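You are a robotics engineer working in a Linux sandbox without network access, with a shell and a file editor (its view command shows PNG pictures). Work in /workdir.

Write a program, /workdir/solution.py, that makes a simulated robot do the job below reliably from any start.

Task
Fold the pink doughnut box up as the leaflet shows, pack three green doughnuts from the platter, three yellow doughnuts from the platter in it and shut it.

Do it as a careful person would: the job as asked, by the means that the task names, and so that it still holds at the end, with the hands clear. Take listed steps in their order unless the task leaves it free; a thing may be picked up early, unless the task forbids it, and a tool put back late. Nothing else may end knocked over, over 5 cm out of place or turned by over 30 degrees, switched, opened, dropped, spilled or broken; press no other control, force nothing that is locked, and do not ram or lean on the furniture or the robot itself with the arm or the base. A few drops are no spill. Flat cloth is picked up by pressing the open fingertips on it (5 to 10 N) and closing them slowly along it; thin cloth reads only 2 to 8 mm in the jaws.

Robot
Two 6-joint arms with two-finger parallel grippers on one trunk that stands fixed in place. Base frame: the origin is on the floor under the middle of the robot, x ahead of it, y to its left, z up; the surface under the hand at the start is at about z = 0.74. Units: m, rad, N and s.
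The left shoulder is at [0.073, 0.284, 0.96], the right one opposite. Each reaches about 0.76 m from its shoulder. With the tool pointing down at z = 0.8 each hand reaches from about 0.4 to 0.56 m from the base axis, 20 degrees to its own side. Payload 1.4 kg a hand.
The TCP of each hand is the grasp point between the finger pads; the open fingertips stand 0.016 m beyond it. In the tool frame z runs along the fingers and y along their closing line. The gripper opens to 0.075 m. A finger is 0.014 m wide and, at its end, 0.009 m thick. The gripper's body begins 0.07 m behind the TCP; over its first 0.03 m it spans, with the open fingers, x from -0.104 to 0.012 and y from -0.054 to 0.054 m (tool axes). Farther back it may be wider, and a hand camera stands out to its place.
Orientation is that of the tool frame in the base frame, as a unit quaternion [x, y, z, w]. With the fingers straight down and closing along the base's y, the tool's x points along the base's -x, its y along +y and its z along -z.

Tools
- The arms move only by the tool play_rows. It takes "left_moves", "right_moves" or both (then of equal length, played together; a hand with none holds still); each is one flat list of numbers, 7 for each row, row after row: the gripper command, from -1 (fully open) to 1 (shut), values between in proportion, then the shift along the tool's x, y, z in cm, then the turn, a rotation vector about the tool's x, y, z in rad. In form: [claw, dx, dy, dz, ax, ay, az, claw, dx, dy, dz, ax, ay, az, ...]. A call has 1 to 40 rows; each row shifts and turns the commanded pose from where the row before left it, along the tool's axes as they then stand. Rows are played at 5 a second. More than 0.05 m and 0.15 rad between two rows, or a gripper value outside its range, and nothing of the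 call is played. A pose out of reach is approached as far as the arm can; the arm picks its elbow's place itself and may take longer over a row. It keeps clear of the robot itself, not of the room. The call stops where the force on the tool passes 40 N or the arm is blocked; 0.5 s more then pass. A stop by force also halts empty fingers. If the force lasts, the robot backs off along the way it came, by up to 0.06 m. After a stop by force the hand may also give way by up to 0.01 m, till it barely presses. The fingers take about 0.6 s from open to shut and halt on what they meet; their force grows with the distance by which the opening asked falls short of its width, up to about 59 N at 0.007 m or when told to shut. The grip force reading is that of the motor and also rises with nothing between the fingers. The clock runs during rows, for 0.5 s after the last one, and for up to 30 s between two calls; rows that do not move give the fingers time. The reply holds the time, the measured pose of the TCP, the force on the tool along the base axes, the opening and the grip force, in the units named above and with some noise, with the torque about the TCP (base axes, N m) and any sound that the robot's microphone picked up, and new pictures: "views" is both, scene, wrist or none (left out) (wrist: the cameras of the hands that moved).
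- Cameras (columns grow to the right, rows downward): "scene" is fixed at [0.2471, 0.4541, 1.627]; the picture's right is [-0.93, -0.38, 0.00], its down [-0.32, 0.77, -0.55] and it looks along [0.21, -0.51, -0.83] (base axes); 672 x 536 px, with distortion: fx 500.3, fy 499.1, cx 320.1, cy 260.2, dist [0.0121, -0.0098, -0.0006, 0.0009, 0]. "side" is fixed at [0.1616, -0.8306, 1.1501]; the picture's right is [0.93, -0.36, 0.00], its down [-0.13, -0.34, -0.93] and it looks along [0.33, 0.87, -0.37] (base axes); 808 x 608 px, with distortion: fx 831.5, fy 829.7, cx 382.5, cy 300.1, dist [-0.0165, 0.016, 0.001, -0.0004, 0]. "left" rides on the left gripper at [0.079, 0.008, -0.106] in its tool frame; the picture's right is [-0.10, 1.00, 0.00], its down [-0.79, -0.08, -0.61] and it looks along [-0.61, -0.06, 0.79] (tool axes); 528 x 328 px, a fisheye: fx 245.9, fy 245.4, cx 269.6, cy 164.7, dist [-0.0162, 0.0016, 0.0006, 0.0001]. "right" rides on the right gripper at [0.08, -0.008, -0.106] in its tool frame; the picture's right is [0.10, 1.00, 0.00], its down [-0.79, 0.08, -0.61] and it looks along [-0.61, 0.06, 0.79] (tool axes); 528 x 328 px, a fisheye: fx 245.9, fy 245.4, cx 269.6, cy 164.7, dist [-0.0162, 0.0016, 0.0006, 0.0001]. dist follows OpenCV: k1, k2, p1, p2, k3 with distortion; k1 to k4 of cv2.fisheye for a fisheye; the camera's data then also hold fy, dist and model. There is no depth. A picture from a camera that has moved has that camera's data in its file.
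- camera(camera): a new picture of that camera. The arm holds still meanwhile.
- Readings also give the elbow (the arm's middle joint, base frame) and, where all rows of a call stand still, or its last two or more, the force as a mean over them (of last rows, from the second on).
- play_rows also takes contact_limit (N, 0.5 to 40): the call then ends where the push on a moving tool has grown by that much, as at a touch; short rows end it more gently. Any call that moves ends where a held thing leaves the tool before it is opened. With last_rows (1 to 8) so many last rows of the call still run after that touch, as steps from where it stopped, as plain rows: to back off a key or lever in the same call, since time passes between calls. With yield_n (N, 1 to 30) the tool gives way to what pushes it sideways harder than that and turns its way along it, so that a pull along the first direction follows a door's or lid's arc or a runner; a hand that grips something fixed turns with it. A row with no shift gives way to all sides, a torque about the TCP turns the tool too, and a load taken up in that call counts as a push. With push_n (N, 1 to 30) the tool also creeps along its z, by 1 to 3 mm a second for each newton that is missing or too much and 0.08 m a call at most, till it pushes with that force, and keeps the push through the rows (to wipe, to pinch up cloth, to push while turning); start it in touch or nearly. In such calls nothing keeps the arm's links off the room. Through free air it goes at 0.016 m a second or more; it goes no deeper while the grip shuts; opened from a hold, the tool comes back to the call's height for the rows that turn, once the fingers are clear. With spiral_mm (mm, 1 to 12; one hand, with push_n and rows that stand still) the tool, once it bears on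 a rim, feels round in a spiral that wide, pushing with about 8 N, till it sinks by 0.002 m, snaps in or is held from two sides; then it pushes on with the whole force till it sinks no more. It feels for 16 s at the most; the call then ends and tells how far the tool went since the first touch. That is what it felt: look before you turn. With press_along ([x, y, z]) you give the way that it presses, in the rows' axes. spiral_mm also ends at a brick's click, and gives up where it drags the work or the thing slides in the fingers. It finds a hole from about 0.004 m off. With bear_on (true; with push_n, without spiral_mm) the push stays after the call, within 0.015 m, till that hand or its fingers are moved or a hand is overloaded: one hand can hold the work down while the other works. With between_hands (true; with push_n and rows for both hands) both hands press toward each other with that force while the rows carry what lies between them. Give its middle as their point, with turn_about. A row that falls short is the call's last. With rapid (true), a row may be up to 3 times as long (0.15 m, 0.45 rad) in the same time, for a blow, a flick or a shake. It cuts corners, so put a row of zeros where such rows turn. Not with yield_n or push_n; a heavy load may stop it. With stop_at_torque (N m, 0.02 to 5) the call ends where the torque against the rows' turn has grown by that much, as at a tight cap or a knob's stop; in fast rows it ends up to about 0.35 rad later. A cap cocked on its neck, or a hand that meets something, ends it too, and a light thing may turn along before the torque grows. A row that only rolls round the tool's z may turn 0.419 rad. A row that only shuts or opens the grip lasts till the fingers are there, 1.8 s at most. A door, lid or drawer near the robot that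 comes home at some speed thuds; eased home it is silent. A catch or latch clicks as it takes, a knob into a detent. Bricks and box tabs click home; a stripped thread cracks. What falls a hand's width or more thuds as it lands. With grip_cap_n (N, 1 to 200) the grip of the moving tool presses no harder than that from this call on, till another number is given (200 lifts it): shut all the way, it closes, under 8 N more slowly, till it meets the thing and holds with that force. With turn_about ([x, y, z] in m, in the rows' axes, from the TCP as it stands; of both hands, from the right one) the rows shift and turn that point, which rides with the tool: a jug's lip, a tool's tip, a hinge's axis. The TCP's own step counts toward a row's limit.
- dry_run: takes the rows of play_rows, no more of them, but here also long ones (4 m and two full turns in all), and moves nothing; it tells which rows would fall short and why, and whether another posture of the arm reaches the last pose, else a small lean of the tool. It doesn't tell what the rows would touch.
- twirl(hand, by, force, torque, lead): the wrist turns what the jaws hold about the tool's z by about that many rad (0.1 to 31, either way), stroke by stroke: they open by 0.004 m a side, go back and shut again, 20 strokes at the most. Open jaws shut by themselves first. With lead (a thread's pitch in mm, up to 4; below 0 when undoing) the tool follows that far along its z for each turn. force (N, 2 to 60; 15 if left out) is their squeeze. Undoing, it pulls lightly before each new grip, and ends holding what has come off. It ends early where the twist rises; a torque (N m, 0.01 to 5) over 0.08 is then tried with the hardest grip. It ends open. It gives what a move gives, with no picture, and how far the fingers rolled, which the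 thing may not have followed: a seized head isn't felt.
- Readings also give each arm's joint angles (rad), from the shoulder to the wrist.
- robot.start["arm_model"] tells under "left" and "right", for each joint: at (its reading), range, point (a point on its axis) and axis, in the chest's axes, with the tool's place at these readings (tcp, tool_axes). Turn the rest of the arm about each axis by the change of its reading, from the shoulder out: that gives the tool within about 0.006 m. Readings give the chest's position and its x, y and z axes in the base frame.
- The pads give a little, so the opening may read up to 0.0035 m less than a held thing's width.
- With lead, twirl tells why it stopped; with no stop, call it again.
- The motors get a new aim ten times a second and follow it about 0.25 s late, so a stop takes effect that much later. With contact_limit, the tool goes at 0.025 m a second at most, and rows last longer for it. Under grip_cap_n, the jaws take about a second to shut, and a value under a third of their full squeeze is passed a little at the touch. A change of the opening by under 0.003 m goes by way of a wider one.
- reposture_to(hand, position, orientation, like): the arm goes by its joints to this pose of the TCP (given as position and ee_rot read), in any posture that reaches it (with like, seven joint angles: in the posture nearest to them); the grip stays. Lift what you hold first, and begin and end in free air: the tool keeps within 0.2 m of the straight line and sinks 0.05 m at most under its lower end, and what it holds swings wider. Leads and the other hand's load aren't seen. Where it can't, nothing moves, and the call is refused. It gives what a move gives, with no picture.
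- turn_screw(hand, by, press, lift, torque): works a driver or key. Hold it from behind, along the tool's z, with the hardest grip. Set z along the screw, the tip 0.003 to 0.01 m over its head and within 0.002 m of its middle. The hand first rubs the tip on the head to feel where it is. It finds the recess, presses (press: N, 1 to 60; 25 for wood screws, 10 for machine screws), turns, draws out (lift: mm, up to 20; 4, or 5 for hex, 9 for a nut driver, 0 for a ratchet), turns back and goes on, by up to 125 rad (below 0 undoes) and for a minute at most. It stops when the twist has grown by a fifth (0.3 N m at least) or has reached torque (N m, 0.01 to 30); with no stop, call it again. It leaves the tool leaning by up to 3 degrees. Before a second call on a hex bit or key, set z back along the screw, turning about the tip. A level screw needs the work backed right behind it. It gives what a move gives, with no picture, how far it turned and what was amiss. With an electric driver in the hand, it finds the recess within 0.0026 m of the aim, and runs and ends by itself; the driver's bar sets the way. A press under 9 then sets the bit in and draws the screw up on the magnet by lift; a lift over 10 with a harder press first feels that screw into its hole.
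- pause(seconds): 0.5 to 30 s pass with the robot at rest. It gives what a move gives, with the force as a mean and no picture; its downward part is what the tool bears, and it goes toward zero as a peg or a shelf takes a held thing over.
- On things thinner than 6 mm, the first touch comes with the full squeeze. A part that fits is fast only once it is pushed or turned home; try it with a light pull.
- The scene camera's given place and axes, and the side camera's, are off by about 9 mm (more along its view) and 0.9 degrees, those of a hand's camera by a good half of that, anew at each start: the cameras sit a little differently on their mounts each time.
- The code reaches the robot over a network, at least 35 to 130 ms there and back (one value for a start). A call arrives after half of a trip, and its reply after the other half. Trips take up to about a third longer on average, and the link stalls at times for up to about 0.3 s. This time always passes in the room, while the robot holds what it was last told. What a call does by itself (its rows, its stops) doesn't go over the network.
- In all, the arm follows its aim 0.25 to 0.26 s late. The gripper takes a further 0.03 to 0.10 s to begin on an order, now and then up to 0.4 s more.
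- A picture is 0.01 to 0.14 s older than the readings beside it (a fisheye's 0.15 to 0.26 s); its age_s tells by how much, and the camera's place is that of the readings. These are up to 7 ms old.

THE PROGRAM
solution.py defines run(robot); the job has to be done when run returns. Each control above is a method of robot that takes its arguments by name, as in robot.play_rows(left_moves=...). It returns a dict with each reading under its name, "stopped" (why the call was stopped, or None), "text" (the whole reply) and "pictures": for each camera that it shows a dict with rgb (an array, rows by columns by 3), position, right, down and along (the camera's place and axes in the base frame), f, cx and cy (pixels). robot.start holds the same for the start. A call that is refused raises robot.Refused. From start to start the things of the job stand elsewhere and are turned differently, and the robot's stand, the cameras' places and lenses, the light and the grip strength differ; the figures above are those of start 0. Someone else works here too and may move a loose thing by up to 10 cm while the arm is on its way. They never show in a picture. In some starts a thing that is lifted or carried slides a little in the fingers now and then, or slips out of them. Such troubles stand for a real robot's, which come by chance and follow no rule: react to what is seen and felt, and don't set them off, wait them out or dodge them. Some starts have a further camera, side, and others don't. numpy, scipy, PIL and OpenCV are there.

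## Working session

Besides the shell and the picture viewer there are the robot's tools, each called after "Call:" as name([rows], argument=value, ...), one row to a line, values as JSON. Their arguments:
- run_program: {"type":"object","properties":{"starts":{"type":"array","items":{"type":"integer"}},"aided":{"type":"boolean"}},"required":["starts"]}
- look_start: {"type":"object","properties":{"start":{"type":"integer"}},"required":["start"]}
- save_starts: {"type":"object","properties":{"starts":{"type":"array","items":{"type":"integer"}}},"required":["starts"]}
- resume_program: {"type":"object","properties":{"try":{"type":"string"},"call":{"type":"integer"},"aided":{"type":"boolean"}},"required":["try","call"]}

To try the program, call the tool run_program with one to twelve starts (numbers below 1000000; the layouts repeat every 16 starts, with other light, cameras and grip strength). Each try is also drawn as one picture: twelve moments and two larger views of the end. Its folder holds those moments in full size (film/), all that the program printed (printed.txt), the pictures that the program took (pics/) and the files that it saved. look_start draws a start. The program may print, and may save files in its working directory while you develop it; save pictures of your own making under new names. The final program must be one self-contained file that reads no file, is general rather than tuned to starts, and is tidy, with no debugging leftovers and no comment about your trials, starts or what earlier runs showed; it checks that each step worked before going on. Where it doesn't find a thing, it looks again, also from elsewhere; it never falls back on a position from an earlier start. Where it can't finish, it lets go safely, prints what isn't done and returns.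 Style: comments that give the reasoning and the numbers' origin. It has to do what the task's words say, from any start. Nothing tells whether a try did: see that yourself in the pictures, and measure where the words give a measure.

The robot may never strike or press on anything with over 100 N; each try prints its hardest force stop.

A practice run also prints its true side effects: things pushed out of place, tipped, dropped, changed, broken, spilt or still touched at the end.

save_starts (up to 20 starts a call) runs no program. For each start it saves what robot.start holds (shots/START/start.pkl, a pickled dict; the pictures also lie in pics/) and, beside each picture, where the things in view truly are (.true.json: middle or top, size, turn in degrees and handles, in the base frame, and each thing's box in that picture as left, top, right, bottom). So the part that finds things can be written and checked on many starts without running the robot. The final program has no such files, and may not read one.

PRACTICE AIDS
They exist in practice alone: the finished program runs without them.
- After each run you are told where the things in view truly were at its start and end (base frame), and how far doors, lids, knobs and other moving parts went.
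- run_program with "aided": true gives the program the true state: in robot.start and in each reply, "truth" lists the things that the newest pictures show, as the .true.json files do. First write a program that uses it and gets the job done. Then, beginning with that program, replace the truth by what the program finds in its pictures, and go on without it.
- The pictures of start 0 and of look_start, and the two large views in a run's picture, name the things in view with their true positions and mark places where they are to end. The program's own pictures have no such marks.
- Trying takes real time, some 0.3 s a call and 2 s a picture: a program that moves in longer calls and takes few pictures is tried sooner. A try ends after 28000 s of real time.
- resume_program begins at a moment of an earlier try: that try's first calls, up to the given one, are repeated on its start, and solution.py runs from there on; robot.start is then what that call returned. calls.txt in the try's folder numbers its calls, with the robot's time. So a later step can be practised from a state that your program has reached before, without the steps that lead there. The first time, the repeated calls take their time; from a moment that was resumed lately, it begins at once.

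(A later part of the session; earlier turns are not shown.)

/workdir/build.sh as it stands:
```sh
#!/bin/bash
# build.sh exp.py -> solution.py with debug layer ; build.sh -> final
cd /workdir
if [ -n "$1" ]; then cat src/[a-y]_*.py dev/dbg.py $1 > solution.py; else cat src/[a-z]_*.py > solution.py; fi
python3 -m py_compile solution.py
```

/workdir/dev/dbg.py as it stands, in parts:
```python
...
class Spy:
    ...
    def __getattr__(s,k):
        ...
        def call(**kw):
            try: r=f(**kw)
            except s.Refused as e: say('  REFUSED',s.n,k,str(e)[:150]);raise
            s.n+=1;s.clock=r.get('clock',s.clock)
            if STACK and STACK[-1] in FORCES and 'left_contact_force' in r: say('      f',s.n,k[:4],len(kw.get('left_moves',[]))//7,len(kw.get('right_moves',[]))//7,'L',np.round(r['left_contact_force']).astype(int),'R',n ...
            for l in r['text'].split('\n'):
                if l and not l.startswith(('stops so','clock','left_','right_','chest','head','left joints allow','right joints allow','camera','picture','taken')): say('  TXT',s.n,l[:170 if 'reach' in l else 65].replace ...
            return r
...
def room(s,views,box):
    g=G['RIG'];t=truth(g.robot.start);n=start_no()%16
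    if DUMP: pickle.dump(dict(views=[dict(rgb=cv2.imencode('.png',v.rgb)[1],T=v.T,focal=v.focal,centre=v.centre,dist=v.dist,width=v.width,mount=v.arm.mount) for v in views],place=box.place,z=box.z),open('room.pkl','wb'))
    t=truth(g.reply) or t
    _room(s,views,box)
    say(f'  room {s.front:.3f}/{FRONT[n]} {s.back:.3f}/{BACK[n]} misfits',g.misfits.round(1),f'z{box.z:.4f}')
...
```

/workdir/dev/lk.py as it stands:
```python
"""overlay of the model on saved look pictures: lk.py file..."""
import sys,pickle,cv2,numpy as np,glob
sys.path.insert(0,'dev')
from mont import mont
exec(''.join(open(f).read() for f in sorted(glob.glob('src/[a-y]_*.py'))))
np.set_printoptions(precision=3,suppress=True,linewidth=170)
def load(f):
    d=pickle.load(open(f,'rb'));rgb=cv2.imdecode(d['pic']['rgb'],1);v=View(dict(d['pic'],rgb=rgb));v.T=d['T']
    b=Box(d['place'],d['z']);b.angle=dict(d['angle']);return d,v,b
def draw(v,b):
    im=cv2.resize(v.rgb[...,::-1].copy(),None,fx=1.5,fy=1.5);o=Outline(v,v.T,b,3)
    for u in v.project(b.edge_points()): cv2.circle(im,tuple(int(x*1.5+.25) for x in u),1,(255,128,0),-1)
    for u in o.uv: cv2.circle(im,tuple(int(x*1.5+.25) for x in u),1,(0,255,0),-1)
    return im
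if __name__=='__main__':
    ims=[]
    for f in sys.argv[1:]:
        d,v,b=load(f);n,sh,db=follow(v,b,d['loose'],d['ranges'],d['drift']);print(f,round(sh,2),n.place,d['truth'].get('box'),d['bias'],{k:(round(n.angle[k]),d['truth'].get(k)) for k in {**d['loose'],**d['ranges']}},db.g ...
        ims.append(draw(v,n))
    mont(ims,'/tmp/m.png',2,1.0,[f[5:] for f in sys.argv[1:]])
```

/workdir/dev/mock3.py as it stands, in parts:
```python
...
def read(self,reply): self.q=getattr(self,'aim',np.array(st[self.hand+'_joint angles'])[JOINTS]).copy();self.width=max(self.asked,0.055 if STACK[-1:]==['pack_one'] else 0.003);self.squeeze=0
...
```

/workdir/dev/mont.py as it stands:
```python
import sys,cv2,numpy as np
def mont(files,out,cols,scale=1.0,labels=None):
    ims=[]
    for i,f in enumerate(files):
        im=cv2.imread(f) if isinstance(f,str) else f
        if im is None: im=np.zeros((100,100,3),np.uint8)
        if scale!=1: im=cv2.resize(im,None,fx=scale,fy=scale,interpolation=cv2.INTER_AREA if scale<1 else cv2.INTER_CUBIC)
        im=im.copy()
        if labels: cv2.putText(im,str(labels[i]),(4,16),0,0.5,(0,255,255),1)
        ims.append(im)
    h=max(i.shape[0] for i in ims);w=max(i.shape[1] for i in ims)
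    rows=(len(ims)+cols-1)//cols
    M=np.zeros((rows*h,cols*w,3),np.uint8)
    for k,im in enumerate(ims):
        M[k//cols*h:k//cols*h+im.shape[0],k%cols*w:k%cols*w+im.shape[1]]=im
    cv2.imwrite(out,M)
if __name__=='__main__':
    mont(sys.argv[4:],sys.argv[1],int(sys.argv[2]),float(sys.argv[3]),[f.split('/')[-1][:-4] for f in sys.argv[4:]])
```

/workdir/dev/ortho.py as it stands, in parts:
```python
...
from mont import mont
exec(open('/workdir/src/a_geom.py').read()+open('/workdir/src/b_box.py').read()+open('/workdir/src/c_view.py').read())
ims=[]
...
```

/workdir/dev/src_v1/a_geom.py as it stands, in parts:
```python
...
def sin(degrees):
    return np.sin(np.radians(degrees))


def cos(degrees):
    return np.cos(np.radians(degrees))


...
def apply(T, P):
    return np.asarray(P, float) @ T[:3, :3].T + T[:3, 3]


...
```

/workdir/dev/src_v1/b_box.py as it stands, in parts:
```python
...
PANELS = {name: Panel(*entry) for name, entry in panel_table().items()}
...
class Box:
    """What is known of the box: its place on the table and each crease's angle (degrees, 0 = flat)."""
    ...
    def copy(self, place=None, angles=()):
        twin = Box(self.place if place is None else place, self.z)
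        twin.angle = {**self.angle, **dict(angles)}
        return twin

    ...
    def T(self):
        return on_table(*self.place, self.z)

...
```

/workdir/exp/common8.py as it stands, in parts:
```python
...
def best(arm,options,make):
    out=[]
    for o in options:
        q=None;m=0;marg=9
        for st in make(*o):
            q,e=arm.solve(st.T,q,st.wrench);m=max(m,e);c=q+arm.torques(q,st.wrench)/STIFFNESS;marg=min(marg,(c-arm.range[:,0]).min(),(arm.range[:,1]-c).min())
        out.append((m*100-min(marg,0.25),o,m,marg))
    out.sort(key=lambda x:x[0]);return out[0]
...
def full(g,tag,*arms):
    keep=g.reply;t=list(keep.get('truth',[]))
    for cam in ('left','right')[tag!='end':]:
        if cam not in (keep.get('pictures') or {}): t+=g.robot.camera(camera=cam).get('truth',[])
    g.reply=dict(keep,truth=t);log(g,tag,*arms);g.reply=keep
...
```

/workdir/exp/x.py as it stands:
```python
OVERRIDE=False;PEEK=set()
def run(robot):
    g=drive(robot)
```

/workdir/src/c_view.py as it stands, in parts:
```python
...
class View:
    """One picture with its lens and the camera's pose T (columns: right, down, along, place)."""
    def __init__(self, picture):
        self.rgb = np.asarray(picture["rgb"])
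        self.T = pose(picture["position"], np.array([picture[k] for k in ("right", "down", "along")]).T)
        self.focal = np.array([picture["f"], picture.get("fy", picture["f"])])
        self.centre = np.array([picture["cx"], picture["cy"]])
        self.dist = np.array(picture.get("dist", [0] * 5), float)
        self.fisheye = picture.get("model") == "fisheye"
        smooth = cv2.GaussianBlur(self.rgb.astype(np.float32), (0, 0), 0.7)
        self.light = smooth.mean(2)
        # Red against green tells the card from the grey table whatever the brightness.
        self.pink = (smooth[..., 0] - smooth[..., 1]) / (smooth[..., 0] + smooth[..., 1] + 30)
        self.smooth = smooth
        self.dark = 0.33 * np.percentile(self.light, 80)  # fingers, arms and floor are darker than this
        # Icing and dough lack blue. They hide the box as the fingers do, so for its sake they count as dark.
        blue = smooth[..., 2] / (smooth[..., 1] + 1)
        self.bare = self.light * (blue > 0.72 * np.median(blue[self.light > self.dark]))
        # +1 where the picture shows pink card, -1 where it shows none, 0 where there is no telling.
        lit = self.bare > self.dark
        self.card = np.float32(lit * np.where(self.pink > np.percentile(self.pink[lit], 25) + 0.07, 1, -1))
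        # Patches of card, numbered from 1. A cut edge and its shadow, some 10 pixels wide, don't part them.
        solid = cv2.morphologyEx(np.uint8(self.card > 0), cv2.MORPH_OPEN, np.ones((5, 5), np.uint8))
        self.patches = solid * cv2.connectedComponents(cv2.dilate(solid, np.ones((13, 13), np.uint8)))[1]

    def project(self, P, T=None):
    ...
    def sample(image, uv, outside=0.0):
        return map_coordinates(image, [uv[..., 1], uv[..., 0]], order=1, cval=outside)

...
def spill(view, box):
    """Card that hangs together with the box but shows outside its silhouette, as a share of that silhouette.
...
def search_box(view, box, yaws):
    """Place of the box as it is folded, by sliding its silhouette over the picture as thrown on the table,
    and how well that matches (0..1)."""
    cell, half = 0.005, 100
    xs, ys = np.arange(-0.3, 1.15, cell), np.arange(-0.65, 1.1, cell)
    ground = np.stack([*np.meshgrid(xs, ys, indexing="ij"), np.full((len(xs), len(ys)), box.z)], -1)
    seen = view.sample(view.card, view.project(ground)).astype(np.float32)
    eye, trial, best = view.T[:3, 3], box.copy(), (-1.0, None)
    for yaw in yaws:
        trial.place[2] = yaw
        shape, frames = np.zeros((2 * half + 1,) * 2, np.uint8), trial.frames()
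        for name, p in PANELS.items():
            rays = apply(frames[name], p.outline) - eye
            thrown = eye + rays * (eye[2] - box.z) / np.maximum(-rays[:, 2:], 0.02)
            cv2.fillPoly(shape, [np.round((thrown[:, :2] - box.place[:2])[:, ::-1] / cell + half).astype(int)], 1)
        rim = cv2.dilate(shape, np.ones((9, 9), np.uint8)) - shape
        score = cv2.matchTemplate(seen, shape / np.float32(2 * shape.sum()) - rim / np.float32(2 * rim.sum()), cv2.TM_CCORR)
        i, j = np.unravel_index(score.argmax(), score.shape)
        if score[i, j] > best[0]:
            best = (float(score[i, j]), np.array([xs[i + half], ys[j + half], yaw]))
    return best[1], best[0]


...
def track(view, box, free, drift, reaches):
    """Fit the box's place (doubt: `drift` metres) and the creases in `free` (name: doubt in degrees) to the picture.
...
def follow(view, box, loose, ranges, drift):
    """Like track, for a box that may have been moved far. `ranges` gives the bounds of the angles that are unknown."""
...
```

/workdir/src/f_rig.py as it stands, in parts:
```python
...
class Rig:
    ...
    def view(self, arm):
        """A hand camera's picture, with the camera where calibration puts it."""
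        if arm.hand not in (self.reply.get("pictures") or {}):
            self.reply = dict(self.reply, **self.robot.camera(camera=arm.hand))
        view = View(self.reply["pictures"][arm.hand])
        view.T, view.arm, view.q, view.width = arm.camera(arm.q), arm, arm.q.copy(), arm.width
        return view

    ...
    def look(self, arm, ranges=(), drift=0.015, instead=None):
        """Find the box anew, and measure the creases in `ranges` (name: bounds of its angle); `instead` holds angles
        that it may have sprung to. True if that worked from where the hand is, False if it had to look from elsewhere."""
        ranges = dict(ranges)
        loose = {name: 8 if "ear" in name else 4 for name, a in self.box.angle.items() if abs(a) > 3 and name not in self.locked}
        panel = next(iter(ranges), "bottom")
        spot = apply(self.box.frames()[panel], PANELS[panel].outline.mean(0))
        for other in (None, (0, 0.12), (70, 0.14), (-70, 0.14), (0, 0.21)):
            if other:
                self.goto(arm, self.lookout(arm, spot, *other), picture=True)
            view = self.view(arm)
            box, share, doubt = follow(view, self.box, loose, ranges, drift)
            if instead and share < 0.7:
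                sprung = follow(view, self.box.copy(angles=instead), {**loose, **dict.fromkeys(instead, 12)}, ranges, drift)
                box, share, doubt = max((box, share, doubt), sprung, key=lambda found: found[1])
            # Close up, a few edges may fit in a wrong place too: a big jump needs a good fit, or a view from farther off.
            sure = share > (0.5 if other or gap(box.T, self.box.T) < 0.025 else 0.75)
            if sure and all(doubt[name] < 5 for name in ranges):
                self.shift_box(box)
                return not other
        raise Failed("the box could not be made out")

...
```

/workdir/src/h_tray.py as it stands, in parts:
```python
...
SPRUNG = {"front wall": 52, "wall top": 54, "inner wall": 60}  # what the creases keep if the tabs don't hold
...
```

View /tmp/m.png

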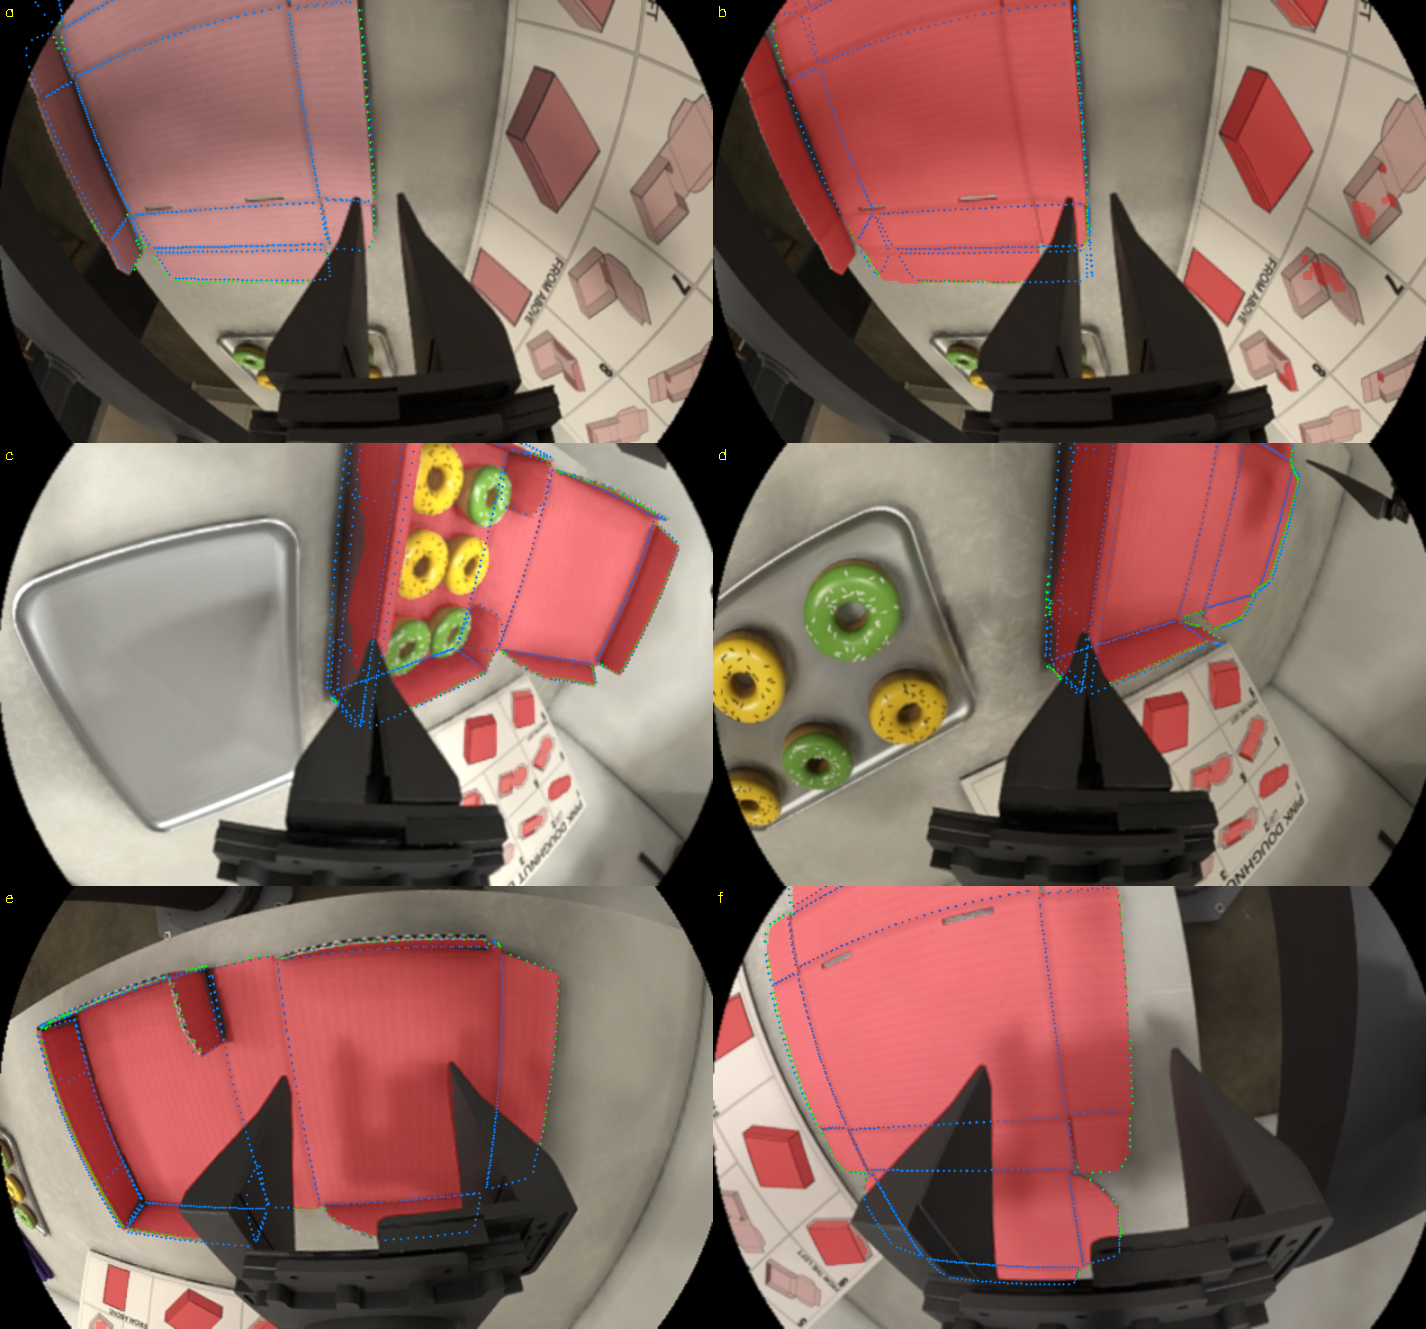

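```bash
cd /workdir; python3 - <<'E'
import sys
sys.path.insert(0,'dev'); from sub import *
p='src/c_view.py'
sub(p,'''        # Patches of card, numbered from 1. A cut edge and its shadow, some 10 pixels wide, don't part them.
        solid = cv2.morphologyEx(np.uint8(self.card > 0), cv2.MORPH_OPEN, np.ones((5, 5), np.uint8))
''','''        # Patches of card, numbered from 1. The leaflet's drawings, under 90 pixels across, are none,
        # and a cut edge with its shadow, some 10 pixels wide, doesn't part one.
        _, labels, stats, _ = cv2.connectedComponentsWithStats(cv2.erode(np.uint8(self.card > 0), np.ones((3, 3), np.uint8)))
        solid = np.uint8((labels > 0) & (stats[:, 2:4].max(1) > 90)[labels])
''')
E
cat > dev/srch.py <<'E'
import sys,glob,pickle,time
src=open('dev/lk.py').read().split("if __name__")[0];exec(src)
def search(view, box, yaws):
    cell, half = 0.005, 100
    xs, ys = np.arange(-0.3, 1.15, cell), np.arange(-0.65, 1.1, cell)
    ground = np.stack([*np.meshgrid(xs, ys, indexing="ij"), np.full((len(xs), len(ys)), box.z)], -1)
    seen = view.sample(view.card, view.project(ground)).astype(np.float32)
    eye, trial = view.T[:3, 3], box.copy();best={}
    far=np.hypot(xs[half:-half,None]-box.place[0],ys[None,half:-half]-box.place[1])
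    for yaw in yaws:
        trial.place[2] = yaw
        shape, frames = np.zeros((2 * half + 1,) * 2, np.uint8), trial.frames()
        for name, p in PANELS.items():
            rays = apply(frames[name], p.outline) - eye
            thrown = eye + rays * (eye[2] - box.z) / np.maximum(-rays[:, 2:], 0.02)
            cv2.fillPoly(shape, [np.round((thrown[:, :2] - box.place[:2])[:, ::-1] / cell + half).astype(int)], 1)
        rim = cv2.dilate(shape, np.ones((9, 9), np.uint8)) - shape
        A=cv2.matchTemplate(seen, shape / np.float32(shape.sum()), cv2.TM_CCORR);B=cv2.matchTemplate(seen, rim / np.float32(rim.sum()), cv2.TM_CCORR)
        pr=far+0.1*abs(yaw-box.place[2])
        for k,score in dict(old=A-B,area=A,quarter=A-0.25*B,areaprior=A-0.1*pr,areaprior3=A-0.3*pr).items():
            i, j = np.unravel_index(score.argmax(), score.shape)
            if score[i, j] > best.get(k,(-9,))[0]: best[k] = (float(score[i, j]), np.array([xs[i + half], ys[j + half], yaw]))
    return best
def job(a):
    k,f=a;d,v,b=load(f);t=d['truth'];rg=np.random.default_rng(k)
    true=t['box']+d['bias'];b.angle.update({n:t[n] for n in b.angle if n in t});sp=spill(v,track(v,b.copy(true),{},0.01,(7,5,4))[0])
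    an=rg.uniform(0,6.3);b.place=true+np.r_[rg.uniform(0.03,0.09)*np.array([np.cos(an),np.sin(an)]),rg.uniform(-0.3,0.3)]
    R=search(v,b,b.place[2]+np.radians(np.arange(-48,49,4)))
    return f,sp,{n:np.linalg.norm((p-true)[:2])+0.1*abs(p[2]-true[2]) for n,(s,p) in R.items()}
if __name__=='__main__':
    from multiprocessing import Pool
    R=pickle.load(open('/tmp/sil.pkl','rb'))
    good=[r[0] for r in R if 0<=r[2]<0.012 and r[3]<12]
    fs=[f for f in good if '319' not in f][::2]
    cv2.setNumThreads(1)
    with Pool(2) as p: N=p.map(job,list(enumerate(fs)),2)
    for n in N[0][2]: e=np.array([r[2][n] for r in N]);print(n,[(e<x).mean().round(2) for x in(0.01,0.02,0.03)])
    print(len(N),np.sort([r[1] for r in N])[-10:].round(3))
E
time OMP_NUM_THREADS=1 OPENBLAS_NUM_THREADS=1 timeout 550 python3 dev/srch.py
```

```text
old [np.float64(0.34), np.float64(0.66), np.float64(0.83)]
area [np.float64(0.38), np.float64(0.71), np.float64(0.86)]
quarter [np.float64(0.42), np.float64(0.73), np.float64(0.89)]
areaprior [np.float64(0.4), np.float64(0.74), np.float64(0.87)]
areaprior3 [np.float64(0.39), np.float64(0.72), np.float64(0.88)]
231 [0.    0.    0.    0.001 0.001 0.005 0.011 0.011 0.012 0.012]
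real	1m54.308s
user	3m43.176s
sys	0m1.907s
```

```bash
cd /workdir; python3 - <<'E'
import sys
sys.path.insert(0,'dev'); from sub import *
p='src/c_view.py'
sub(p,'''        score = cv2.matchTemplate(seen, shape / np.float32(2 * shape.sum()) - rim / np.float32(2 * rim.sum()), cv2.TM_CCORR)
''','''        # Bare table round it counts for less than card within it, or a box that is only partly in view would be drawn into it.
        score = cv2.matchTemplate(seen, np.float32(0.8 * shape / shape.sum() - 0.2 * rim / rim.sum()), cv2.TM_CCORR)
''')
E
cat > /tmp/c.py <<'E'
src=open('dev/lk.py').read().split("if __name__")[0];exec(src)
import os
seen=set()
for f in sorted(glob.glob('runs/09[0-7]_start*/room.pkl'))[::-1]:
    n=int(f.split('start')[1].split('/')[0]);
    if sum(1 for s in seen if s%16==n%16)>=2: continue
    seen.add(n);d=pickle.load(open(f,'rb'));w=d['views'][0]
    v=View(dict(rgb=cv2.imdecode(w['rgb'],1),position=w['T'][:3,3],right=w['T'][:3,0],down=w['T'][:3,1],along=w['T'][:3,2],f=w['focal'][0],fy=w['focal'][1],cx=w['centre'][0],cy=w['centre'][1],dist=w['dist'],model='fisheye'))
    p,m=search_box(v,Box((0.4,0.2,0)),np.radians(np.arange(-180,180,4)))
    print(n%16,f'{m:.2f}',((p-d['place'])*1e3).round(),end=' | ')
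print()
for f in ['097_start310/look089','097_start310/look122','097_start319/look125','097_start319/look200','097_start319/look273','097_start319/look097','097_start313/look132','097_start313/look146']:
    d,v,b=load(f'runs/{f}.pkl');n,sh,db=follow(v,b,d['loose'],d['ranges'],d['drift']);print(f,f'{sh:.2f}',((n.place-d['truth']['box']-d['bias'])*1e3).round(),{k:(round(n.angle[k]),d['truth'].get(k),round(db[k])) for k in d['ranges']})
    if 'front wall' in d['ranges']:
        n,sh,db=follow(v,b.copy(angles=SPRUNG),{**d['loose'],**dict.fromkeys(SPRUNG,12)},d['ranges'],d['drift']);print('    sprung',f'{sh:.2f}',((n.place-d['truth']['box']-d['bias'])*1e3).round(),{k:(round(n.angle[k]),d['truth'].get(k),round(db[k])) for k in SPRUNG})
E
time python3 /tmp/c.py
```

```text
15 0.68 [ -4.   1. -26.] | 13 0.81 [-0. -0. 28.] | 12 0.84 [ 4. -2. 15.] | 10 0.79 [ 1. -3.  1.] | 9 0.87 [ 1. -1. 26.] | 8 0.79 [ 1. -3. -1.] | 6 0.78 [-3. -2. -2.] | 5 0.81 [ 2. -4. -2.] | 4 0.74 [ -1.  -4. -37.] | 3 0.82 [ 4. -1. 34.] | 1 0.83 [  1.  -2. -14.] | 0 0.74 [-0.  3. 29.] | 0 0.72 [-0.  2. 27.] | 11 0.86 [ -1.  -1. -17.] | 9 0.85 [-0. -0. 29.] | 1 0.84 [  2.  -3. -12.] | 15 0.67 [ -3.  -0. -26.] | 10 0.80 [ 1. -3. -1.] | 8 0.82 [ 1. -2.  0.] | 7 0.85 [  2.  -0. -24.] | 6 0.86 [-3. -3. -4.] | 4 0.74 [ 4. -0. 31.] | 3 0.85 [ 3. -1. 33.] | 2 0.81 [-0.  0. 26.] | 5 0.78 [ 2.  1. -2.] | 14 0.80 [ 2. -0. 30.] | 11 0.86 [ -1.  -0. -18.] | 13 0.80 [-1. -0. 28.] | 12 0.85 [-0. -3. 12.] | 7 0.85 [  1.  -0. -24.] | 
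097_start310/look089 0.68 [ 0. -2. -8.] {'far side': (8, 16.1, 4)}
097_start310/look122 0.57 [ 25.  -3. -10.] {}
097_start319/look125 0.65 [  1. -37.   4.] {'front wall': (95, 51.9, 1)}
    sprung 0.72 [-1. -7. -1.] {'front wall': (50, 51.9, 3), 'wall top': (64, 33.6, 3), 'inner wall': (44, 71.1, 5)}
097_start319/look200 0.56 [ -0. -25.   3.] {'front wall': (80, 52.0, 4)}
    sprung 0.75 [-2. -7.  2.] {'front wall': (51, 52.0, 3), 'wall top': (63, 33.8, 3), 'inner wall': (44, 71.1, 4)}
097_start319/look273 0.58 [ -2. -25.  -6.] {'front wall': (82, 52.0, 4)}
    sprung 0.72 [-3. -7. -7.] {'front wall': (50, 52.0, 3), 'wall top': (64, 33.7, 3), 'inner wall': (45, 71.1, 5)}
097_start319/look097 0.80 [-1. -2. -9.] {'front wall': (68, 50.1, 1)}
    sprung 0.76 [-1. -3. -7.] {'front wall': (69, 50.1, 2), 'wall top': (51, 50.7, 3), 'inner wall': (60, 24.2, 4)}
097_start313/look132 0.72 [ -3. -34.   8.] {'front wall': (94, 49.3, 1)}
    sprung 0.84 [-3. -5. 11.] {'front wall': (50, 49.3, 3), 'wall top': (66, 28.0, 4), 'inner wall': (71, 65.0, 10)}
097_start313/look146 0.74 [ -4. -27.   1.] {'front wall': (88, 50.3, 3)}
    sprung 0.89 [-4. -3.  2.] {'front wall': (49, 50.3, 2), 'wall top': (67, 32.4, 3), 'inner wall': (70, 65.4, 10)}
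real	1m30.846s
user	1m30.802s
sys	0m0.228s
```

```bash
cd /workdir; python3 - <<'E'
import sys
sys.path.insert(0,'dev'); from sub import *
sub('src/f_rig.py',"            if instead and share < 0.7:","            if instead:")
sub('dev/dbg.py',"            if STACK and STACK[-1] in FORCES and 'left_contact_force' in r:","            if (STACK and STACK[-1] in FORCES or 'roll' in STACK and 'left hand): the force' in r['text']) and 'left_contact_force' in r:")
E
./build.sh exp/x.py; timeout 300 python3 dev/mock3.py 9 2>&1 | tail -3
```

```text
ALL DONE
```

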